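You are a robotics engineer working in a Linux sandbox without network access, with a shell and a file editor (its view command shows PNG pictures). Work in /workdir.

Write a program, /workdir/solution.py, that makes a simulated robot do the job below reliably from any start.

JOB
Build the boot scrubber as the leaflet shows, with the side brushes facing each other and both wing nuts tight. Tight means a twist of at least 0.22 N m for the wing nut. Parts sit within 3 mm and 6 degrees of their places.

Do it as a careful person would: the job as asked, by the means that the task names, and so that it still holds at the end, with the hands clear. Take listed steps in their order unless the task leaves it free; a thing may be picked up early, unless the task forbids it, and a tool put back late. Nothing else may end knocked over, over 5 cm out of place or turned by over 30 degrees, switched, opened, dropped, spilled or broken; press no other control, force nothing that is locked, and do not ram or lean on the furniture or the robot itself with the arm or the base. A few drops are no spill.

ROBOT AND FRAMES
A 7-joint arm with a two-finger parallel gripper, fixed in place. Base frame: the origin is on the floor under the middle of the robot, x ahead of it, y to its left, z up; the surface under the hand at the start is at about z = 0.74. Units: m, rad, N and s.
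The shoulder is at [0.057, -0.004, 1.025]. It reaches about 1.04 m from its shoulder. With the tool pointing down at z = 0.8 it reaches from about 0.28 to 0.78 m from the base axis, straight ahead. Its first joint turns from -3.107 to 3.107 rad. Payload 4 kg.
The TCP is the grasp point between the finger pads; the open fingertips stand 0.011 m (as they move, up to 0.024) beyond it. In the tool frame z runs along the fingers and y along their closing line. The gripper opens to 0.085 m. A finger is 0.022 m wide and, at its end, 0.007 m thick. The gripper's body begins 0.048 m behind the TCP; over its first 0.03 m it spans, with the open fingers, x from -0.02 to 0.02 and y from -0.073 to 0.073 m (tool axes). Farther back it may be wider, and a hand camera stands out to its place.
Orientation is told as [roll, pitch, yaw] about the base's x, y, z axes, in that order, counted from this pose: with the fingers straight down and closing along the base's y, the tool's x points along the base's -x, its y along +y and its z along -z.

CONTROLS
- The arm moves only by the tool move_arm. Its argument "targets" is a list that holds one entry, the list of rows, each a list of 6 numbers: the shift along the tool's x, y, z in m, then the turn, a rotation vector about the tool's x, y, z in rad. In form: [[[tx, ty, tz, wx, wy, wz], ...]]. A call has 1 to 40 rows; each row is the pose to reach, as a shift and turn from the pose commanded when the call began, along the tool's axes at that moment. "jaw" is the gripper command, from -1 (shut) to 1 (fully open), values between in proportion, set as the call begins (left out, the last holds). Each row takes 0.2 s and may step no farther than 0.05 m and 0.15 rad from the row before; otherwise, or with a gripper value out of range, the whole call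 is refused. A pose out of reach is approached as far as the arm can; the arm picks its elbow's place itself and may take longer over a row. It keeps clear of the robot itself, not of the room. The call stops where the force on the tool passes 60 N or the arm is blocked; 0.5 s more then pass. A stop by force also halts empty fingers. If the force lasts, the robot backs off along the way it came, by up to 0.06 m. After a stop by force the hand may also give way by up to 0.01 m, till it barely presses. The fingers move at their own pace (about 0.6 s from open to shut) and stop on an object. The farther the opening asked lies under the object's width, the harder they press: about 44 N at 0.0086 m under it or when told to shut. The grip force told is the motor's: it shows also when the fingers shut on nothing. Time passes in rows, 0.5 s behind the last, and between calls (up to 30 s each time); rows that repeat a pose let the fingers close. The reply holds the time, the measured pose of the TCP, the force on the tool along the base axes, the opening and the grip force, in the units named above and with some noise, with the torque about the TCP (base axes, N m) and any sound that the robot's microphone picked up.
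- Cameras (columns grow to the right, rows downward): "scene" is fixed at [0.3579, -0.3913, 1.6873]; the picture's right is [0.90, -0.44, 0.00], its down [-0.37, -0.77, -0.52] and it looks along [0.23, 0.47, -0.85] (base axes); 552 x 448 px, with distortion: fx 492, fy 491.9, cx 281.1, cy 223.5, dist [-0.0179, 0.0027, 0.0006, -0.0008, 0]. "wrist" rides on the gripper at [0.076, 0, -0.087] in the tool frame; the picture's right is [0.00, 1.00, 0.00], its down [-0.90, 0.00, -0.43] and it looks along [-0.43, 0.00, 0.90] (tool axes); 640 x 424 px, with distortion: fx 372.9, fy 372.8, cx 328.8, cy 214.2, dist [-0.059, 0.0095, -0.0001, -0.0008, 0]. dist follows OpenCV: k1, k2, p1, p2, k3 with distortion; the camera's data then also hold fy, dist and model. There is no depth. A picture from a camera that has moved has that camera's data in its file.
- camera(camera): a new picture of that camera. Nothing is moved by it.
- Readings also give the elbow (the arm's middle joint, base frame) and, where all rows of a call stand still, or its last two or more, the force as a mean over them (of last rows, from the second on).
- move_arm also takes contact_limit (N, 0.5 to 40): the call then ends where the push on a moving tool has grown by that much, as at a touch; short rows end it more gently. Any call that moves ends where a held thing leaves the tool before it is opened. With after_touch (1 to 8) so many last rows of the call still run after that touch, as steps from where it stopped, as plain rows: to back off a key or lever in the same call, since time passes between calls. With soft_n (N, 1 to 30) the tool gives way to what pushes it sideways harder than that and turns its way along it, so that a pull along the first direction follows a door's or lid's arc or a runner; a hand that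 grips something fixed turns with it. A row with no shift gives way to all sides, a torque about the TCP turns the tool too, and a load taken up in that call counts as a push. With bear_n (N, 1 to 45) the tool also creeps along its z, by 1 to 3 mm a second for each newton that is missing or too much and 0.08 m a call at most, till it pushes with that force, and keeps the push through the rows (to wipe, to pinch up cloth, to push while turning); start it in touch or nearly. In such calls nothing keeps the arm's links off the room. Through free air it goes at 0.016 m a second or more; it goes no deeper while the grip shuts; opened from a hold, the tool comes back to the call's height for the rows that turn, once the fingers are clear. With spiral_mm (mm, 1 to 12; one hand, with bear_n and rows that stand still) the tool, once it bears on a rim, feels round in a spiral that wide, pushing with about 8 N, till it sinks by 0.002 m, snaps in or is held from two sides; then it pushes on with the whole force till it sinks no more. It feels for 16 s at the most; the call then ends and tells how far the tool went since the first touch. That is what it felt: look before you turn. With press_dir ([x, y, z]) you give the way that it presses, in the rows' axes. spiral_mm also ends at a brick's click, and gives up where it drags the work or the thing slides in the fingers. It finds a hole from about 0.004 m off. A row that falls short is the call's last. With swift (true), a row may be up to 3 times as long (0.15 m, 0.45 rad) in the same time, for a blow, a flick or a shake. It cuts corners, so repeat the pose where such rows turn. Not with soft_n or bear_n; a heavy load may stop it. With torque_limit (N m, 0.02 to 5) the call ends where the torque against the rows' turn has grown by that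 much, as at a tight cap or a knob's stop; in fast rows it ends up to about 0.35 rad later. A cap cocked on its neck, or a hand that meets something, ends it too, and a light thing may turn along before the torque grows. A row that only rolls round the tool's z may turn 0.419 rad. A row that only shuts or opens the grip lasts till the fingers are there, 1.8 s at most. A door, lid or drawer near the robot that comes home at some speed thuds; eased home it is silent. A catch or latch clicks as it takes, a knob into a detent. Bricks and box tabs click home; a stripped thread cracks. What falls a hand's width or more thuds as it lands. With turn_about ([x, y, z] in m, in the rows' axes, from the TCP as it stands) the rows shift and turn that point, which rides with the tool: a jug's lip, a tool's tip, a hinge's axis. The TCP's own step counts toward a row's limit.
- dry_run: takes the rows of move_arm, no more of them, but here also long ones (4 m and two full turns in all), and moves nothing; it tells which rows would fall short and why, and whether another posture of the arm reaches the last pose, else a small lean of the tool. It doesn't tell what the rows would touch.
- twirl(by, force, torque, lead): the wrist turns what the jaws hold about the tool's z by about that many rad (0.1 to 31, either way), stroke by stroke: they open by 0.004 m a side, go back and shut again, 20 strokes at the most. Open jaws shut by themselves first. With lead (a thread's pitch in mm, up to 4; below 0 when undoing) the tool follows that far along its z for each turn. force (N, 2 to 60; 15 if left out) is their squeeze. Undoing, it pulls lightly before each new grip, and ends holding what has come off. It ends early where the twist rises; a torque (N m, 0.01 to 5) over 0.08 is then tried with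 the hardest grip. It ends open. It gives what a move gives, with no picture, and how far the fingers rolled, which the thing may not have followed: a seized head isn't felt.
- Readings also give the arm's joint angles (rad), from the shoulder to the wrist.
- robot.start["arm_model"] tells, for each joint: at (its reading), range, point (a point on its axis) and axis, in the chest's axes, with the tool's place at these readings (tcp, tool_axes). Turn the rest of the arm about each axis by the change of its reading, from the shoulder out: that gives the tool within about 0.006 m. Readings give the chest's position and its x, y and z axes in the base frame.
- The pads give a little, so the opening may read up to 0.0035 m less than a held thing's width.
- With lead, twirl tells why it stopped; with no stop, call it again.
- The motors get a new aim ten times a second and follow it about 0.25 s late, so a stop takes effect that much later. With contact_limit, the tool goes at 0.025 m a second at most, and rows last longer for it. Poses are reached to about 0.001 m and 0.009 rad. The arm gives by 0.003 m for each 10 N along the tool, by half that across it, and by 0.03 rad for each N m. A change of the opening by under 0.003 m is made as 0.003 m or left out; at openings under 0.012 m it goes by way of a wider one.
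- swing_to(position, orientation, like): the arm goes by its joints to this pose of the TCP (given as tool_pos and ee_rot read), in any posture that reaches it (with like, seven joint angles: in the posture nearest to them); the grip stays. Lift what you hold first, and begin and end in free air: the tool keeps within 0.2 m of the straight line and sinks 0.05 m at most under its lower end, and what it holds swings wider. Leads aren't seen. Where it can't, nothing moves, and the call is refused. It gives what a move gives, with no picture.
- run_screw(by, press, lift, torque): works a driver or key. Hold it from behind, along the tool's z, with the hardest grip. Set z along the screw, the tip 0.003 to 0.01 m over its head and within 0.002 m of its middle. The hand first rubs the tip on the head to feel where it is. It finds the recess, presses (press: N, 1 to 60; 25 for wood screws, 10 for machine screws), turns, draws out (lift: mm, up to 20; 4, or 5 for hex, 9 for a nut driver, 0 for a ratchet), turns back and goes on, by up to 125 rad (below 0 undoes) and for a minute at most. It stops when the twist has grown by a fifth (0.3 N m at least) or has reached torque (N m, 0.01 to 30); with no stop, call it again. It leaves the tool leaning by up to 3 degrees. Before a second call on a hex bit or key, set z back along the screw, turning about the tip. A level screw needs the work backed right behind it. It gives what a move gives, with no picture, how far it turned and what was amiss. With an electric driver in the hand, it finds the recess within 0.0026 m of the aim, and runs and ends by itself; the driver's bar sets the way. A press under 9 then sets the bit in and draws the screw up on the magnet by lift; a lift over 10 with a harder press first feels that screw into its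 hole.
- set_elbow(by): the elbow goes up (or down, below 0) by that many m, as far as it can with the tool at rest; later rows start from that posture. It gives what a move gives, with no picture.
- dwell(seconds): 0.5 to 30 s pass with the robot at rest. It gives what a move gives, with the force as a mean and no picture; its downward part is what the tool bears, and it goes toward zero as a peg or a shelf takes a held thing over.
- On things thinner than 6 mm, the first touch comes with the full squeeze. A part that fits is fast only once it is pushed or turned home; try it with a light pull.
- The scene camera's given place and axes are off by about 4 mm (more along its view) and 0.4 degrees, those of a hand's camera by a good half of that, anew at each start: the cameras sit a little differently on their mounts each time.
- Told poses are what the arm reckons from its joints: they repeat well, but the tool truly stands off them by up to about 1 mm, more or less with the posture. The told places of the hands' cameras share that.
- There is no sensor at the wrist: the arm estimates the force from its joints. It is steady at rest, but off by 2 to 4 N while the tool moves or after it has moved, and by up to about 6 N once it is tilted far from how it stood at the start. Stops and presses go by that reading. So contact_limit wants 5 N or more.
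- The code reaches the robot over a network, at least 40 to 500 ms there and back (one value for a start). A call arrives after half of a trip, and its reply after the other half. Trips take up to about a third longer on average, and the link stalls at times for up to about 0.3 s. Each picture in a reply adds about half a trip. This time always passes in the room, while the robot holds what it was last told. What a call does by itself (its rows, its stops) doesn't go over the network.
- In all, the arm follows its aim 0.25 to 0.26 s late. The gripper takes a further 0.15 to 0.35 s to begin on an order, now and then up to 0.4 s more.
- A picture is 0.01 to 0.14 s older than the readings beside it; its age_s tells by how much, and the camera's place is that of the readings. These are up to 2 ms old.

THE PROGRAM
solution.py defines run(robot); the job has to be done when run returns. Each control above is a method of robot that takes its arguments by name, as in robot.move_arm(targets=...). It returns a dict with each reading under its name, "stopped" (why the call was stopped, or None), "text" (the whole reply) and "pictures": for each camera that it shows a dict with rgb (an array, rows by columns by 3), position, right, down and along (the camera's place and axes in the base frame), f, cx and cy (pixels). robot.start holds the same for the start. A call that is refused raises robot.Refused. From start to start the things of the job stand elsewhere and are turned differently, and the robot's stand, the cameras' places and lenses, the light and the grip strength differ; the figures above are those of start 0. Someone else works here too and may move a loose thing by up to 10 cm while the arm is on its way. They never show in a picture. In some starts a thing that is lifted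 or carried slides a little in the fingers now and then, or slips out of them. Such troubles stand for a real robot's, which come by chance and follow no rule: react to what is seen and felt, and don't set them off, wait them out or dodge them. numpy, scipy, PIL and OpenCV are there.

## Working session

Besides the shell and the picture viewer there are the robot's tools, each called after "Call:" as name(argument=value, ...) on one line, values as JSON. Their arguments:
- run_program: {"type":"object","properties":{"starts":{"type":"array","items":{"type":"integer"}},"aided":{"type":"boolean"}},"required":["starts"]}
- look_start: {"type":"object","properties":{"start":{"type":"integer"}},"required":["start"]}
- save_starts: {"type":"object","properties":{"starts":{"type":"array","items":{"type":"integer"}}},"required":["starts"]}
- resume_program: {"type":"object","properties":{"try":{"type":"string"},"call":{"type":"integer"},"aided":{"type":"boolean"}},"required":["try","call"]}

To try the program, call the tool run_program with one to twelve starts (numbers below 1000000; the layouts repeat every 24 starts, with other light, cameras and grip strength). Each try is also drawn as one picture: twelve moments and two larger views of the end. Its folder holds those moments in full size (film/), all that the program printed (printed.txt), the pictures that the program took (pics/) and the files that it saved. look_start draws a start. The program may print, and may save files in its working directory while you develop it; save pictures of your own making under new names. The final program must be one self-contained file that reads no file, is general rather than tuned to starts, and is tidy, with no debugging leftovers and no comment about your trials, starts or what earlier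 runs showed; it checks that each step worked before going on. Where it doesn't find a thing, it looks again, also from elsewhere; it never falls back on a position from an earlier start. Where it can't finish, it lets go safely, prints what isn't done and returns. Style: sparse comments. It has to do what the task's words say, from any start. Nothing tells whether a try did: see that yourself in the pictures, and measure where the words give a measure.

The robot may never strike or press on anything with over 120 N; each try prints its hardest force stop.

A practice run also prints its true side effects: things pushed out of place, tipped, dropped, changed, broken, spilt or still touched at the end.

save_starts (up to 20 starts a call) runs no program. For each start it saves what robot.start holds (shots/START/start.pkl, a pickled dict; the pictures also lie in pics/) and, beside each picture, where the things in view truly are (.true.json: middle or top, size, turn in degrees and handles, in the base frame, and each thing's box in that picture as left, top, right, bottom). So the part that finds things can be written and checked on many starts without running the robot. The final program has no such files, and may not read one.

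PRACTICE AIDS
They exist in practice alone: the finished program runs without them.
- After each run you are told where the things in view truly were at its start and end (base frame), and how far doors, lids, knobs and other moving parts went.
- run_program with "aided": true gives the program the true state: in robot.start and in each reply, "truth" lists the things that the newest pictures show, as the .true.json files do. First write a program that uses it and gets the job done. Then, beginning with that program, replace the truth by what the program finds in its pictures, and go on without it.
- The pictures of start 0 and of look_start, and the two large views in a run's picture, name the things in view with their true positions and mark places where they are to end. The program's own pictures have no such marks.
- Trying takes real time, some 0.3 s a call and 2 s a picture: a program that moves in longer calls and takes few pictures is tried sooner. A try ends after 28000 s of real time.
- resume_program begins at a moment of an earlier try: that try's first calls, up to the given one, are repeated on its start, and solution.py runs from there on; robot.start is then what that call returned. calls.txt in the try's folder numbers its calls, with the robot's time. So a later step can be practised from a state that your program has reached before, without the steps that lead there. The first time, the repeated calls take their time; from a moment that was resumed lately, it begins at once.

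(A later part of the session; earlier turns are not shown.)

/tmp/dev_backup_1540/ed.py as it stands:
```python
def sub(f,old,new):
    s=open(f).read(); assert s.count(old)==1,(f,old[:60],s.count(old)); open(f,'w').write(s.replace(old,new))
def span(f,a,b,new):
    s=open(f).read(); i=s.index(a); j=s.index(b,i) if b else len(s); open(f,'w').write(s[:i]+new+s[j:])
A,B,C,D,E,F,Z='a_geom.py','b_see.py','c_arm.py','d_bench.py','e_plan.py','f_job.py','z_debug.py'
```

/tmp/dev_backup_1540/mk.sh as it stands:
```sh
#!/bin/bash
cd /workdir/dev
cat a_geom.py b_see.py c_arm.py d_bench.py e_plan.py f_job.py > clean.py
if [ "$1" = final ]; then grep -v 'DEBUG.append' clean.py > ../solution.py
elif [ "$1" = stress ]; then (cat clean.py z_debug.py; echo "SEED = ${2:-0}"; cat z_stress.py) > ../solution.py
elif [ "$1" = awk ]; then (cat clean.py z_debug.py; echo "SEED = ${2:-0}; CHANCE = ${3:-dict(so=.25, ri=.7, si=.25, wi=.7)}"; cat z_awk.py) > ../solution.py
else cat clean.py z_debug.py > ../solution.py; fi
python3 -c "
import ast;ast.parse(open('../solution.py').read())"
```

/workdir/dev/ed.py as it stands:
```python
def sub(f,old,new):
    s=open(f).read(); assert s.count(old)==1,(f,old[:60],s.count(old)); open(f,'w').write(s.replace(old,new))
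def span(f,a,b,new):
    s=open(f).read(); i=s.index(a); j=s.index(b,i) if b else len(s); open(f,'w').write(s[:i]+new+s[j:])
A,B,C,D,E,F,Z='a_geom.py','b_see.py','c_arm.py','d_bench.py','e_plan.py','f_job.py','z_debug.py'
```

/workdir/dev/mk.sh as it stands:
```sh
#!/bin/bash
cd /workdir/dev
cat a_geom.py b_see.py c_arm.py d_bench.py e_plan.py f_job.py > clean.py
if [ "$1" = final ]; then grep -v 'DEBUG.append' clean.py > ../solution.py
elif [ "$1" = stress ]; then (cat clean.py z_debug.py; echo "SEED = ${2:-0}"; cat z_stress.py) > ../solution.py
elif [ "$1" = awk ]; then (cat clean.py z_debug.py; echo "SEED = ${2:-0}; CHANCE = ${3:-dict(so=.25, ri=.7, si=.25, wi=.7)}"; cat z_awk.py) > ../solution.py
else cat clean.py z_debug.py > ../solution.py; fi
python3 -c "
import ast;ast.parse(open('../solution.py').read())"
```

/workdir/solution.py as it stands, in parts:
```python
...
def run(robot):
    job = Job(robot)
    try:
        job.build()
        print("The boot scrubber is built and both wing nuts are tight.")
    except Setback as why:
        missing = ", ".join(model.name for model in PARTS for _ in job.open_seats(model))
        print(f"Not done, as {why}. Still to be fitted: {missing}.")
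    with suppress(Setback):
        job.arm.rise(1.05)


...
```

Call:
run_program(starts=[1,4,7,10,14,17,19,22], aided=true)

```text
start 1: the program ran to its end; ended at 1090 s after 472 calls; force stops 0; side effects: none; picture: runs/027_start1/film.png
truly, at the start (base frame, m): scrubber base middle [0.613, 0.119, 0.795], turned 175.0 degrees; sole brush middle [0.496, 0.463, 0.759], turned -131.0 degrees; riser sleeve middle [0.796, 0.215, 0.76], turned 137.0 degrees; side brush middle [0.405, 0.294, 0.762], turned -123.0 degrees; sole brush middle [0.412, 0.016, 0.759], turned 126.0 degrees; riser sleeve middle [0.786, 0.011, 0.76], turned 63.0 degrees; side brush middle [0.745, -0.197, 0.762], turned -38.0 degrees; wing nut middle [0.505, 0.341, 0.751], turned 123.0 degrees; wing nut middle [0.704, -0.069, 0.751], turned 157.0 degrees
truly, at the end (base frame, m): scrubber base middle [0.613, 0.119, 0.795], turned 175.0 degrees; sole brush middle [0.616, 0.158, 0.771], turned 175.0 degrees; side brush middle [0.533, 0.125, 0.814], turned 175.0 degrees; sole brush middle [0.61, 0.078, 0.771], turned 175.0 degrees; side brush middle [0.693, 0.112, 0.814], turned -5.0 degrees; wing nut middle [0.521, 0.126, 0.848], turned 44.0 degrees; wing nut middle [0.705, 0.111, 0.848], turned -141.0 degrees; leaflet middle [0.964, 0.158, 0.873], turned -90.0 degrees
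setback: the sole brush slipped out of the fingers
setback: the sole brush slipped out of the fingers
setback: the riser sleeve slipped out of the fingers
setback: the riser sleeve slipped out of the fingers
setback: the riser sleeve slipped out of the fingers
setback: the side brush slipped out of the fingers
The boot scrubber is built and both wing nuts are tight.

start 4: the program ran to its end; ended at 991 s after 454 calls; force stops 0; side effects: none; picture: runs/027_start4/film.png
truly, at the start (base frame, m): scrubber base middle [0.719, 0.135, 0.795], turned -146.0 degrees; sole brush middle [0.637, 0.51, 0.759], turned 77.0 degrees; riser sleeve middle [0.55, 0.274, 0.76], turned 14.0 degrees; side brush middle [0.445, 0.255, 0.762], turned -12.0 degrees; sole brush middle [0.592, -0.15, 0.759], turned 22.0 degrees; riser sleeve middle [0.898, -0.095, 0.76], turned 175.0 degrees; side brush middle [0.522, -0.021, 0.762], turned -178.0 degrees; wing nut middle [0.508, 0.175, 0.751], turned 89.0 degrees; wing nut middle [0.742, -0.225, 0.751], turned -112.0 degrees
truly, at the end (base frame, m): scrubber base middle [0.649, 0.11, 0.795], turned -137.0 degrees; sole brush middle [0.622, 0.14, 0.771], turned 44.0 degrees; riser sleeve middle [0.716, 0.173, 0.772], turned 45.0 degrees; side brush middle [0.708, 0.165, 0.814], turned 43.0 degrees; sole brush middle [0.676, 0.081, 0.771], turned 43.0 degrees; side brush middle [0.591, 0.055, 0.814], turned -137.0 degrees; wing nut middle [0.582, 0.047, 0.848], turned 35.0 degrees; wing nut middle [0.716, 0.173, 0.848], turned -133.0 degrees; leaflet middle [0.982, 0.245, 0.873], turned -91.0 degrees
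setback: the side brush slipped out of the fingers
setback: the sole brush slipped out of the fingers
setback: the sole brush slipped out of the fingers
setback: the riser sleeve slipped out of the fingers
setback: the side brush slipped out of the fingers
The boot scrubber is built and both wing nuts are tight.

start 7: the program ran to its end; ended at 1057 s after 436 calls; force stops 0; side effects: none; picture: runs/027_start7/film.png
truly, at the start (base frame, m): scrubber base middle [0.436, 0.128, 0.795], turned -103.0 degrees; sole brush middle [0.684, 0.496, 0.759], turned 13.0 degrees; riser sleeve middle [0.59, 0.438, 0.76], turned 177.0 degrees; side brush middle [0.582, 0.611, 0.762], turned -149.0 degrees; sole brush middle [0.668, 0.084, 0.759], turned 153.0 degrees; riser sleeve middle [0.694, 0.18, 0.76], turned -4.0 degrees; side brush middle [0.483, -0.148, 0.762], turned 8.0 degrees; wing nut middle [0.357, 0.36, 0.751], turned -90.0 degrees; wing nut middle [0.624, 0.27, 0.751], turned 149.0 degrees
truly, at the end (base frame, m): scrubber base middle [0.436, 0.128, 0.795], turned -103.0 degrees; sole brush middle [0.397, 0.138, 0.771], turned 77.0 degrees; side brush middle [0.419, 0.051, 0.814], turned -103.0 degrees; sole brush middle [0.476, 0.12, 0.771], turned -103.0 degrees; side brush middle [0.454, 0.207, 0.814], turned 77.0 degrees; wing nut middle [0.416, 0.039, 0.848], turned -134.0 degrees; wing nut middle [0.456, 0.218, 0.848], turned -117.0 degrees
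setback: the hand met something on its way in
setback: the sole brush slipped out of the fingers
setback: the riser sleeve slipped out of the fingers
setback: the side brush slipped out of the fingers
setback: the side brush slipped out of the fingers
setback: the wing nut slipped out of the fingers
The boot scrubber is built and both wing nuts are tight.

start 10: the program ran to its end; ended at 1443 s after 607 calls; force stops 0; side effects: none; picture: runs/027_start10/film.png
truly, at the start (base frame, m): scrubber base middle [0.453, 0.068, 0.795], turned 155.0 degrees; sole brush middle [0.602, 0.374, 0.759], turned 131.0 degrees; riser sleeve middle [0.545, 0.266, 0.76], turned 48.0 degrees; side brush middle [0.532, 0.507, 0.762], turned -136.0 degrees; sole brush middle [0.705, -0.206, 0.759], turned 49.0 degrees; riser sleeve middle [0.743, 0.078, 0.76], turned 121.0 degrees; side brush middle [0.525, -0.292, 0.762], turned 155.0 degrees; wing nut middle [0.741, 0.22, 0.751], turned 102.0 degrees; wing nut middle [0.658, 0.089, 0.751], turned 5.0 degrees
truly, at the end (base frame, m): scrubber base middle [0.453, 0.068, 0.795], turned 155.0 degrees; sole brush middle [0.47, 0.104, 0.771], turned 155.0 degrees; side brush middle [0.381, 0.101, 0.814], turned 155.0 degrees; sole brush middle [0.437, 0.031, 0.771], turned -25.0 degrees; riser sleeve middle [0.536, 0.028, 0.772], turned -95.0 degrees; side brush middle [0.526, 0.034, 0.814], turned -25.0 degrees; wing nut middle [0.537, 0.029, 0.848], turned 28.0 degrees; wing nut middle [0.37, 0.106, 0.848], turned -129.0 degrees
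setback: the sole brush slipped out of the fingers
setback: the riser sleeve slipped out of the fingers
setback: the fingers did not close on what they should have
setback: the riser sleeve slipped out of the fingers
setback: the side brush slipped out of the fingers
setback: the side brush slipped out of the fingers
setback: the wing nut slipped out of the fingers
setback: the wing nut slipped out of the fingers
setback: the wing nut is no longer where it was
setback: the fingers did not close on what they should have
setback: the wing nut slipped out of the fingers
The boot scrubber is built and both wing nuts are tight.

start 14: the program ran to its end; ended at 1270 s after 528 calls; force stops 0; side effects: none; picture: runs/027_start14/film.png
truly, at the start (base frame, m): scrubber base middle [0.557, 0.09, 0.795], turned 19.0 degrees; sole brush middle [0.878, 0.365, 0.759], turned -173.0 degrees; riser sleeve middle [0.726, 0.011, 0.76], turned -37.0 degrees; side brush middle [0.532, 0.327, 0.762], turned 152.0 degrees; sole brush middle [0.782, 0.167, 0.759], turned -78.0 degrees; riser sleeve middle [0.644, -0.143, 0.76], turned -149.0 degrees; side brush middle [0.7, -0.302, 0.762], turned -166.0 degrees; wing nut middle [0.709, 0.316, 0.751], turned 1.0 degrees; wing nut middle [0.735, -0.065, 0.751], turned 74.0 degrees
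truly, at the end (base frame, m): scrubber base middle [0.557, 0.09, 0.795], turned 18.0 degrees; sole brush middle [0.569, 0.051, 0.771], turned -161.0 degrees; side brush middle [0.633, 0.116, 0.814], turned 18.0 degrees; sole brush middle [0.544, 0.127, 0.771], turned 19.0 degrees; side brush middle [0.481, 0.064, 0.814], turned -161.0 degrees; wing nut middle [0.47, 0.06, 0.848], turned 40.0 degrees; wing nut middle [0.644, 0.119, 0.848], turned 51.0 degrees
setback: the sole brush slipped out of the fingers
setback: the hand met something on its way in
setback: the sole brush slipped out of the fingers
setback: the hand met something on its way in
setback: the riser sleeve slipped out of the fingers
setback: the riser sleeve slipped out of the fingers
setback: the riser sleeve slipped out of the fingers
setback: the hand met something on its way in
setback: no part can be grasped
setback: the side brush slipped out of the fingers
setback: the side brush slipped out of the fingers
The boot scrubber is built and both wing nuts are tight.

start 17: the program ran to its end; ended at 1256 s after 536 calls; force stops 0; side effects: none; picture: runs/027_start17/film.png
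truly, at the start (base frame, m): scrubber base middle [0.536, 0.046, 0.795], turned -168.0 degrees; sole brush middle [0.7, 0.312, 0.759], turned 60.0 degrees; riser sleeve middle [0.522, 0.216, 0.76], turned -81.0 degrees; side brush middle [0.434, 0.248, 0.762], turned 155.0 degrees; sole brush middle [0.538, -0.377, 0.759], turned -17.0 degrees; riser sleeve middle [0.74, 0.043, 0.76], turned -10.0 degrees; side brush middle [0.662, -0.134, 0.762], turned 146.0 degrees; wing nut middle [0.638, 0.501, 0.751], turned 56.0 degrees; wing nut middle [0.799, -0.236, 0.751], turned -90.0 degrees
truly, at the end (base frame, m): scrubber base middle [0.536, 0.046, 0.795], turned -168.0 degrees; sole brush middle [0.528, 0.085, 0.771], turned 12.0 degrees; side brush middle [0.458, 0.028, 0.814], turned -169.0 degrees; sole brush middle [0.545, 0.007, 0.771], turned 13.0 degrees; side brush middle [0.614, 0.063, 0.814], turned 12.0 degrees; wing nut middle [0.626, 0.065, 0.848], turned 31.0 degrees; wing nut middle [0.446, 0.026, 0.848], turned -152.0 degrees; leaflet middle [0.874, 0.05, 0.873], turned -92.0 degrees
setback: the riser sleeve slipped out of the fingers
setback: the riser sleeve slipped out of the fingers
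setback: the side brush slipped out of the fingers
setback: the wing nut slipped out of the fingers
setback: the wing nut slipped out of the fingers
setback: the wing nut slipped out of the fingers
The boot scrubber is built and both wing nuts are tight.

start 19: the program ran to its end; ended at 1556 s after 651 calls; force stops 0; side effects: none; picture: runs/027_start19/film.png
truly, at the start (base frame, m): scrubber base middle [0.533, -0.039, 0.795], turned -179.0 degrees; sole brush middle [0.764, 0.33, 0.759], turned 166.0 degrees; riser sleeve middle [0.617, 0.185, 0.76], turned 84.0 degrees; side brush middle [0.568, 0.406, 0.762], turned 88.0 degrees; sole brush middle [0.743, 0.009, 0.759], turned -120.0 degrees; riser sleeve middle [0.738, 0.099, 0.76], turned 178.0 degrees; side brush middle [0.742, -0.144, 0.762], turned -90.0 degrees; wing nut middle [0.533, 0.251, 0.751], turned -105.0 degrees; wing nut middle [0.69, 0.154, 0.751], turned 33.0 degrees
truly, at the end (base frame, m): scrubber base middle [0.533, -0.039, 0.795], turned -179.0 degrees; sole brush middle [0.534, -0.079, 0.771], turned -179.0 degrees; riser sleeve middle [0.626, -0.037, 0.772], turned 70.0 degrees; side brush middle [0.454, -0.041, 0.814], turned -179.0 degrees; sole brush middle [0.533, 0.001, 0.771], turned -179.0 degrees; riser sleeve middle [0.441, -0.041, 0.772], turned 73.0 degrees; side brush middle [0.613, -0.037, 0.814], turned 1.0 degrees; wing nut middle [0.441, -0.042, 0.848], turned -162.0 degrees; wing nut middle [0.625, -0.037, 0.848], turned 21.0 degrees
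setback: the sole brush slipped out of the fingers
setback: the hand met something on its way in
setback: the sole brush slipped out of the fingers
setback: the sole brush slipped out of the fingers
setback: the riser sleeve slipped out of the fingers
setback: the riser sleeve slipped out of the fingers
setback: the riser sleeve cannot be fitted as it is held
setback: the side brush slipped out of the fingers
setback: the side brush slipped out of the fingers
setback: the wing nut slipped out of the fingers
setback: the wing nut slipped out of the fingers
The boot scrubber is built and both wing nuts are tight.

start 22: the program ran to its end; ended at 1092 s after 494 calls; force stops 0; side effects: none; picture: runs/027_start22/film.png
truly, at the start (base frame, m): scrubber base middle [0.636, 0.113, 0.795], turned 28.0 degrees; sole brush middle [0.57, 0.343, 0.759], turned -44.0 degrees; riser sleeve middle [0.804, 0.296, 0.76], turned -5.0 degrees; side brush middle [0.628, 0.535, 0.762], turned -12.0 degrees; sole brush middle [0.76, -0.096, 0.759], turned 48.0 degrees; riser sleeve middle [0.625, -0.251, 0.76], turned -28.0 degrees; side brush middle [0.621, -0.095, 0.762], turned 63.0 degrees; wing nut middle [0.517, 0.457, 0.751], turned -32.0 degrees; wing nut middle [0.506, -0.098, 0.751], turned 45.0 degrees
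truly, at the end (base frame, m): scrubber base middle [0.635, 0.113, 0.795], turned 28.0 degrees; sole brush middle [0.617, 0.149, 0.771], turned 28.0 degrees; side brush middle [0.707, 0.151, 0.814], turned 28.0 degrees; sole brush middle [0.655, 0.078, 0.771], turned 28.0 degrees; side brush middle [0.565, 0.076, 0.814], turned -152.0 degrees; wing nut middle [0.717, 0.156, 0.848], turned 42.0 degrees; wing nut middle [0.554, 0.071, 0.848], turned 38.0 degrees; leaflet middle [0.94, 0.034, 0.873], turned -91.0 degrees
setback: the riser sleeve slipped out of the fingers
setback: the riser sleeve slipped out of the fingers
setback: the fingers did not close on what they should have
setback: the side brush slipped out of the fingers
setback: the side brush slipped out of the fingers
setback: the wing nut cannot be fitted as it is held
setback: the wing nut slipped out of the fingers
The boot scrubber is built and both wing nuts are tight.
```

```bash
cd /workdir/dev; python3 - <<'E'
from ed import *
sub(F,'''        print(f"Not done, as {why}. Still to be fitted: {missing}.")''','''        print(f"Not done, as {why}.", f"Still to be fitted: {missing}." if missing else "The last check is missing.")''')
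E
./mk.sh final; python3 lint.py; cd ..; grep -n -E "DEBUG|open\(|pickle|truth|print\(|import " solution.py; echo; grep -n "#" solution.py | cut -c1-170; md5sum solution.py; cp solution.py dev/final_candidate.py
```

```text
unused ['_', '__init__', 'run']
travel {'tool'}
undefined set()
1769 lines; long [] comments 25 docs 94
6:from collections import namedtuple
7:from contextlib import suppress
8:from functools import cached_property, lru_cache, partial
9:from itertools import product
11:import cv2
12:import numpy as np
13:from numpy.linalg import inv, norm
14:from scipy.ndimage import distance_transform_edt, gaussian_filter
15:from scipy.spatial.transform import Rotation
1763:        print("The boot scrubber is built and both wing nuts are tight.")
1766:        print(f"Not done, as {why}.", f"Still to be fitted: {missing}." if missing else "The last check is missing.")

91:# ---------------------------------------------------------------- shapes
95:# How well a pixel of each colour (columns) agrees with a material (rows).
218:PARTS = (SOLE, SLEEVE, SIDE, NUT)  # in the order of the leaflet, two of each
220:RESTS = np.vstack([np.eye(3), -np.eye(3)])  # which of a part's directions points up
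257:# ---------------------------------------------------------------- seeing
461:# How far a pose may give in each of its six freedoms, in m and rad.
560:    if model is not NUT:  # steel mirrors the table, so its colours say little
641:    if model is NUT:  # it is as pale as the leaflet
687:# ---------------------------------------------------------------- the arm
885:# ---------------------------------------------------------------- what is known of the table
887:# Camera places over the table: radius and bearing from the shoulder, outward lean.
892:ROUND_THE_BASE = [(0.95, -2.1), (1.02, -0.7), (0.93, 0.8), (0.97, 2.2)]  # height and roll
1150:# ---------------------------------------------------------------- planning
1157:OFF_ITS_WINGS = 1.15  # a nut that is upside down falls on its side from as far as this
1159:GAPS = ((0.026, 0.005), (0.018, 0.003), (0.011, 0.002), (0.007, 0.0012))  # spare opening, and the clearance it needs
1162:# tips: height of the fingertips over the part's underside while it is fitted; release: opening to let go of it;
1163:# hover: height over the table at which it is lined up; end, home: how near to its seat it is taken, and has to get;
1164:# tipping: from how steep a slant it falls into place by itself.
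1171:# Each seat has a twin, half a turn round the base.
1175:# The tool pose and the opening to grasp a thing, its pose in the tool frame and its width there.
1176:# It goes to a seat on the base, or else the tool takes it to a spot on the table. With no width, it is dragged there.
1301:        self.tried = []  # how parts were held since the last one was fitted; another way is preferred
1302:        self.blocked = []  # tool poses on the way to which the hand has met something
1449:# ---------------------------------------------------------------- the job
1451:TIGHT = 0.42  # well over the 0.22 N m asked for, since the arm only estimates the twist
b2b47f4811140d578a3f9627ed7afcca  solution.py
```

Call:
run_program(starts=[1008,1009,1010,1011,1012,1013,1014,1015,1016,1017,1018,1019])

```text
start 1008: the program ran to its end; ended at 608 s after 289 calls; force stops 0; side effects: none; picture: runs/028_start1008/film.png
truly, at the start (base frame, m): scrubber base middle [0.569, 0.192, 0.795], turned 96.0 degrees; sole brush middle [0.642, 0.52, 0.759], turned 89.0 degrees; riser sleeve middle [0.604, 0.379, 0.76], turned 12.0 degrees; side brush middle [0.755, 0.423, 0.762], turned -19.0 degrees; sole brush middle [0.656, -0.027, 0.759], turned 1.0 degrees; riser sleeve middle [0.56, -0.042, 0.76], turned 61.0 degrees; side brush middle [0.684, -0.241, 0.762], turned 66.0 degrees; wing nut middle [0.778, 0.318, 0.751], turned -34.0 degrees; wing nut middle [0.736, 0.054, 0.751], turned -115.0 degrees
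truly, at the end (base frame, m): scrubber base middle [0.569, 0.192, 0.795], turned 96.0 degrees; sole brush middle [0.529, 0.188, 0.771], turned 96.0 degrees; side brush middle [0.577, 0.113, 0.814], turned -84.0 degrees; sole brush middle [0.609, 0.197, 0.771], turned 96.0 degrees; side brush middle [0.561, 0.272, 0.814], turned 96.0 degrees; wing nut middle [0.559, 0.283, 0.848], turned 61.0 degrees; wing nut middle [0.579, 0.101, 0.848], turned -147.0 degrees; leaflet middle [0.935, 0.06, 0.873], turned -83.0 degrees
The boot scrubber is built and both wing nuts are tight.

start 1009: the program ran to its end; ended at 681 s after 283 calls; force stops 0; side effects: none; picture: runs/028_start1009/film.png
truly, at the start (base frame, m): scrubber base middle [0.613, 0.119, 0.795], turned 175.0 degrees; sole brush middle [0.496, 0.463, 0.759], turned -131.0 degrees; riser sleeve middle [0.796, 0.215, 0.76], turned 137.0 degrees; side brush middle [0.405, 0.294, 0.762], turned -123.0 degrees; sole brush middle [0.412, 0.016, 0.759], turned 126.0 degrees; riser sleeve middle [0.786, 0.011, 0.76], turned 63.0 degrees; side brush middle [0.745, -0.197, 0.762], turned -38.0 degrees; wing nut middle [0.505, 0.341, 0.751], turned 123.0 degrees; wing nut middle [0.704, -0.069, 0.751], turned 157.0 degrees
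truly, at the end (base frame, m): scrubber base middle [0.613, 0.119, 0.795], turned 175.0 degrees; sole brush middle [0.617, 0.159, 0.771], turned 175.0 degrees; side brush middle [0.533, 0.125, 0.814], turned 175.0 degrees; sole brush middle [0.61, 0.079, 0.771], turned 175.0 degrees; side brush middle [0.693, 0.112, 0.814], turned -5.0 degrees; wing nut middle [0.521, 0.126, 0.848], turned 37.0 degrees; wing nut middle [0.705, 0.111, 0.848], turned -142.0 degrees; leaflet middle [0.964, 0.158, 0.873], turned -90.0 degrees
The boot scrubber is built and both wing nuts are tight.

start 1010: the program ran to its end; ended at 596 s after 269 calls; force stops 0; side effects: none; picture: runs/028_start1010/film.png
truly, at the start (base frame, m): scrubber base middle [0.501, 0.119, 0.795], turned -169.0 degrees; sole brush middle [0.739, 0.432, 0.759], turned 41.0 degrees; riser sleeve middle [0.678, 0.158, 0.76], turned 47.0 degrees; side brush middle [0.531, 0.415, 0.762], turned -49.0 degrees; sole brush middle [0.623, -0.044, 0.759], turned -10.0 degrees; riser sleeve middle [0.739, 0.176, 0.76], turned 65.0 degrees; side brush middle [0.51, -0.156, 0.762], turned -11.0 degrees; wing nut middle [0.689, 0.292, 0.751], turned -83.0 degrees; wing nut middle [0.724, -0.162, 0.751], turned 44.0 degrees
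truly, at the end (base frame, m): scrubber base middle [0.501, 0.119, 0.795], turned -169.0 degrees; sole brush middle [0.494, 0.159, 0.771], turned 11.0 degrees; side brush middle [0.58, 0.135, 0.814], turned 11.0 degrees; sole brush middle [0.508, 0.08, 0.771], turned 11.0 degrees; side brush middle [0.422, 0.104, 0.814], turned -169.0 degrees; wing nut middle [0.591, 0.137, 0.848], turned -135.0 degrees; wing nut middle [0.41, 0.102, 0.848], turned 39.0 degrees; leaflet middle [0.881, 0.077, 0.873], turned -89.0 degrees
The boot scrubber is built and both wing nuts are tight.

start 1011: the program ran to its end; ended at 722 s after 302 calls; force stops 0; side effects: none; picture: runs/028_start1011/film.png
truly, at the start (base frame, m): scrubber base middle [0.648, 0.232, 0.795], turned -79.0 degrees; sole brush middle [0.784, 0.495, 0.759], turned 13.0 degrees; riser sleeve middle [0.538, 0.414, 0.76], turned 168.0 degrees; side brush middle [0.671, 0.586, 0.762], turned 105.0 degrees; sole brush middle [0.649, 0.027, 0.759], turned -116.0 degrees; riser sleeve middle [0.504, 0.144, 0.76], turned 117.0 degrees; side brush middle [0.418, 0.132, 0.762], turned -31.0 degrees; wing nut middle [0.468, 0.365, 0.751], turned 154.0 degrees; wing nut middle [0.307, 0.09, 0.751], turned -163.0 degrees
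truly, at the end (base frame, m): scrubber base middle [0.648, 0.232, 0.795], turned -79.0 degrees; sole brush middle [0.688, 0.24, 0.771], turned 101.0 degrees; side brush middle [0.634, 0.311, 0.814], turned 100.0 degrees; sole brush middle [0.609, 0.226, 0.771], turned -79.0 degrees; side brush middle [0.664, 0.154, 0.814], turned -80.0 degrees; wing nut middle [0.631, 0.323, 0.848], turned -121.0 degrees; wing nut middle [0.665, 0.142, 0.848], turned -143.0 degrees; leaflet middle [0.883, 0.225, 0.873], turned -90.0 degrees
The boot scrubber is built and both wing nuts are tight.

start 1012: the program ran to its end; ended at 675 s after 301 calls; force stops 0; side effects: none; picture: runs/028_start1012/film.png
truly, at the start (base frame, m): scrubber base middle [0.719, 0.135, 0.795], turned -146.0 degrees; sole brush middle [0.637, 0.51, 0.759], turned 77.0 degrees; riser sleeve middle [0.55, 0.274, 0.76], turned 14.0 degrees; side brush middle [0.445, 0.255, 0.762], turned -12.0 degrees; sole brush middle [0.592, -0.15, 0.759], turned 22.0 degrees; riser sleeve middle [0.898, -0.094, 0.76], turned 175.0 degrees; side brush middle [0.522, -0.021, 0.762], turned -178.0 degrees; wing nut middle [0.508, 0.175, 0.751], turned 89.0 degrees; wing nut middle [0.742, -0.225, 0.751], turned -112.0 degrees
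truly, at the end (base frame, m): scrubber base middle [0.648, 0.11, 0.795], turned -137.0 degrees; sole brush middle [0.621, 0.139, 0.771], turned 43.0 degrees; side brush middle [0.707, 0.164, 0.814], turned 43.0 degrees; sole brush middle [0.676, 0.081, 0.771], turned 44.0 degrees; side brush middle [0.59, 0.054, 0.814], turned -137.0 degrees; wing nut middle [0.581, 0.046, 0.848], turned 43.0 degrees; wing nut middle [0.715, 0.173, 0.848], turned -134.0 degrees; leaflet middle [0.982, 0.246, 0.873], turned -91.0 degrees
The boot scrubber is built and both wing nuts are tight.

start 1013: the program ran to its end; ended at 756 s after 314 calls; force stops 0; side effects: none; picture: runs/028_start1013/film.png
truly, at the start (base frame, m): scrubber base middle [0.647, 0.062, 0.795], turned 89.0 degrees; sole brush middle [0.678, 0.367, 0.759], turned -40.0 degrees; riser sleeve middle [0.701, 0.239, 0.76], turned -112.0 degrees; side brush middle [0.519, 0.586, 0.762], turned -159.0 degrees; sole brush middle [0.777, 0.22, 0.759], turned 101.0 degrees; riser sleeve middle [0.54, 0.39, 0.76], turned 72.0 degrees; side brush middle [0.457, 0.077, 0.762], turned 28.0 degrees; wing nut middle [0.586, 0.343, 0.751], turned 174.0 degrees; wing nut middle [0.567, -0.11, 0.751], turned 149.0 degrees
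truly, at the end (base frame, m): scrubber base middle [0.647, 0.062, 0.795], turned 88.0 degrees; sole brush middle [0.608, 0.064, 0.771], turned 88.0 degrees; riser sleeve middle [0.65, 0.154, 0.772], turned 132.0 degrees; side brush middle [0.646, -0.017, 0.814], turned -92.0 degrees; sole brush middle [0.687, 0.062, 0.771], turned 88.0 degrees; side brush middle [0.65, 0.143, 0.814], turned 88.0 degrees; wing nut middle [0.65, 0.154, 0.848], turned -138.0 degrees; wing nut middle [0.645, -0.03, 0.848], turned -156.0 degrees; leaflet middle [0.952, 0.209, 0.873], turned -92.0 degrees
The boot scrubber is built and both wing nuts are tight.

start 1014: the program ran to its end; ended at 633 s after 302 calls; force stops 0; side effects: none; picture: runs/028_start1014/film.png
truly, at the start (base frame, m): scrubber base middle [0.497, 0.205, 0.795], turned 118.0 degrees; sole brush middle [0.573, 0.486, 0.759], turned -157.0 degrees; riser sleeve middle [0.645, 0.392, 0.76], turned -11.0 degrees; side brush middle [0.514, 0.388, 0.762], turned -89.0 degrees; sole brush middle [0.718, 0.042, 0.759], turned 22.0 degrees; riser sleeve middle [0.664, 0.203, 0.76], turned 19.0 degrees; side brush middle [0.478, -0.129, 0.762], turned -101.0 degrees; wing nut middle [0.698, 0.396, 0.751], turned -154.0 degrees; wing nut middle [0.763, 0.135, 0.751], turned 121.0 degrees
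truly, at the end (base frame, m): scrubber base middle [0.497, 0.205, 0.795], turned 118.0 degrees; sole brush middle [0.462, 0.186, 0.771], turned 118.0 degrees; side brush middle [0.46, 0.276, 0.814], turned 118.0 degrees; sole brush middle [0.533, 0.224, 0.771], turned -62.0 degrees; riser sleeve middle [0.54, 0.124, 0.772], turned 108.0 degrees; side brush middle [0.535, 0.134, 0.814], turned -62.0 degrees; wing nut middle [0.454, 0.286, 0.848], turned -114.0 degrees; wing nut middle [0.54, 0.124, 0.848], turned -134.0 degrees
The boot scrubber is built and both wing nuts are tight.

start 1015: the program ran to its end; ended at 621 s after 280 calls; force stops 0; side effects: none; picture: runs/028_start1015/film.png
truly, at the start (base frame, m): scrubber base middle [0.436, 0.128, 0.795], turned -103.0 degrees; sole brush middle [0.684, 0.496, 0.759], turned 13.0 degrees; riser sleeve middle [0.59, 0.438, 0.76], turned 177.0 degrees; side brush middle [0.582, 0.611, 0.762], turned -149.0 degrees; sole brush middle [0.668, 0.084, 0.759], turned 153.0 degrees; riser sleeve middle [0.694, 0.18, 0.76], turned -4.0 degrees; side brush middle [0.483, -0.148, 0.762], turned 8.0 degrees; wing nut middle [0.357, 0.36, 0.751], turned -90.0 degrees; wing nut middle [0.624, 0.27, 0.751], turned 149.0 degrees
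truly, at the end (base frame, m): scrubber base middle [0.436, 0.129, 0.795], turned -103.0 degrees; sole brush middle [0.397, 0.137, 0.771], turned 77.0 degrees; side brush middle [0.418, 0.051, 0.814], turned -103.0 degrees; sole brush middle [0.476, 0.12, 0.771], turned -102.0 degrees; side brush middle [0.453, 0.206, 0.814], turned 78.0 degrees; wing nut middle [0.416, 0.039, 0.848], turned -143.0 degrees; wing nut middle [0.456, 0.218, 0.848], turned -121.0 degrees
The boot scrubber is built and both wing nuts are tight.

start 1016: the program ran to its end; ended at 656 s after 289 calls; force stops 0; side effects: none; picture: runs/028_start1016/film.png
truly, at the start (base frame, m): scrubber base middle [0.645, 0.143, 0.795], turned -114.0 degrees; sole brush middle [0.669, 0.407, 0.759], turned 113.0 degrees; riser sleeve middle [0.601, 0.531, 0.76], turned 26.0 degrees; side brush middle [0.496, 0.522, 0.762], turned 97.0 degrees; sole brush middle [0.611, -0.258, 0.759], turned 31.0 degrees; riser sleeve middle [0.5, 0.084, 0.76], turned -124.0 degrees; side brush middle [0.646, -0.108, 0.762], turned -2.0 degrees; wing nut middle [0.364, 0.342, 0.751], turned -159.0 degrees; wing nut middle [0.484, 0.031, 0.751], turned -95.0 degrees
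truly, at the end (base frame, m): scrubber base middle [0.645, 0.143, 0.795], turned -114.0 degrees; sole brush middle [0.609, 0.159, 0.771], turned -114.0 degrees; riser sleeve middle [0.682, 0.227, 0.772], turned -115.0 degrees; side brush middle [0.613, 0.07, 0.814], turned -114.0 degrees; sole brush middle [0.682, 0.127, 0.771], turned 67.0 degrees; side brush middle [0.677, 0.217, 0.814], turned 66.0 degrees; wing nut middle [0.682, 0.227, 0.848], turned -133.0 degrees; wing nut middle [0.608, 0.059, 0.848], turned -140.0 degrees; leaflet middle [0.888, 0.147, 0.873], turned -91.0 degrees
The boot scrubber is built and both wing nuts are tight.

start 1017: the program ran to its end; ended at 696 s after 320 calls; force stops 0; side effects: none; picture: runs/028_start1017/film.png
truly, at the start (base frame, m): scrubber base middle [0.62, 0.189, 0.795], turned -84.0 degrees; sole brush middle [0.812, 0.494, 0.759], turned 33.0 degrees; riser sleeve middle [0.487, 0.252, 0.76], turned 28.0 degrees; side brush middle [0.6, 0.577, 0.762], turned 65.0 degrees; sole brush middle [0.646, -0.094, 0.759], turned 83.0 degrees; riser sleeve middle [0.551, -0.001, 0.76], turned 94.0 degrees; side brush middle [0.442, 0.084, 0.762], turned -17.0 degrees; wing nut middle [0.544, 0.409, 0.751], turned 14.0 degrees; wing nut middle [0.42, 0.215, 0.751], turned -153.0 degrees
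truly, at the end (base frame, m): scrubber base middle [0.62, 0.189, 0.795], turned -84.0 degrees; sole brush middle [0.66, 0.193, 0.771], turned 96.0 degrees; riser sleeve middle [0.611, 0.281, 0.772], turned -84.0 degrees; side brush middle [0.611, 0.269, 0.814], turned 96.0 degrees; sole brush middle [0.58, 0.185, 0.771], turned -84.0 degrees; side brush middle [0.627, 0.109, 0.814], turned -84.0 degrees; wing nut middle [0.61, 0.28, 0.848], turned 57.0 degrees; wing nut middle [0.629, 0.097, 0.848], turned -144.0 degrees; leaflet middle [0.837, 0.192, 0.873], turned -96.0 degrees
The boot scrubber is built and both wing nuts are tight.

start 1018: the program ran to its end; ended at 565 s after 269 calls; force stops 0; side effects: none; picture: runs/028_start1018/film.png
truly, at the start (base frame, m): scrubber base middle [0.453, 0.068, 0.795], turned 155.0 degrees; sole brush middle [0.602, 0.374, 0.759], turned 131.0 degrees; riser sleeve middle [0.545, 0.266, 0.76], turned 48.0 degrees; side brush middle [0.532, 0.507, 0.762], turned -136.0 degrees; sole brush middle [0.705, -0.206, 0.759], turned 49.0 degrees; riser sleeve middle [0.743, 0.078, 0.76], turned 121.0 degrees; side brush middle [0.525, -0.292, 0.762], turned 155.0 degrees; wing nut middle [0.741, 0.22, 0.751], turned 102.0 degrees; wing nut middle [0.658, 0.089, 0.751], turned 5.0 degrees
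truly, at the end (base frame, m): scrubber base middle [0.453, 0.068, 0.795], turned 155.0 degrees; sole brush middle [0.47, 0.104, 0.771], turned 155.0 degrees; side brush middle [0.381, 0.101, 0.814], turned 155.0 degrees; sole brush middle [0.436, 0.031, 0.771], turned -25.0 degrees; side brush middle [0.526, 0.034, 0.814], turned -25.0 degrees; wing nut middle [0.37, 0.106, 0.848], turned 50.0 degrees; wing nut middle [0.536, 0.029, 0.848], turned 28.0 degrees
The boot scrubber is built and both wing nuts are tight.

start 1019: the program ran to its end; ended at 704 s after 306 calls; force stops 0; side effects: none; picture: runs/028_start1019/film.png
truly, at the start (base frame, m): scrubber base middle [0.649, 0.029, 0.795], turned -51.0 degrees; sole brush middle [0.645, 0.373, 0.759], turned 18.0 degrees; riser sleeve middle [0.601, 0.264, 0.76], turned 6.0 degrees; side brush middle [0.725, 0.487, 0.762], turned 99.0 degrees; sole brush middle [0.76, -0.161, 0.759], turned -15.0 degrees; riser sleeve middle [0.514, -0.152, 0.76], turned -12.0 degrees; side brush middle [0.714, -0.349, 0.762], turned -132.0 degrees; wing nut middle [0.466, 0.266, 0.751], turned -79.0 degrees; wing nut middle [0.589, -0.159, 0.751], turned 133.0 degrees
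truly, at the end (base frame, m): scrubber base middle [0.649, 0.029, 0.795], turned -51.0 degrees; sole brush middle [0.679, 0.054, 0.771], turned -51.0 degrees; side brush middle [0.598, 0.09, 0.814], turned 129.0 degrees; sole brush middle [0.618, 0.003, 0.771], turned -51.0 degrees; side brush middle [0.7, -0.033, 0.814], turned -51.0 degrees; wing nut middle [0.591, 0.1, 0.848], turned -142.0 degrees; wing nut middle [0.707, -0.042, 0.848], turned -145.0 degrees; leaflet middle [0.919, 0.166, 0.873], turned -93.0 degrees
The boot scrubber is built and both wing nuts are tight.
```

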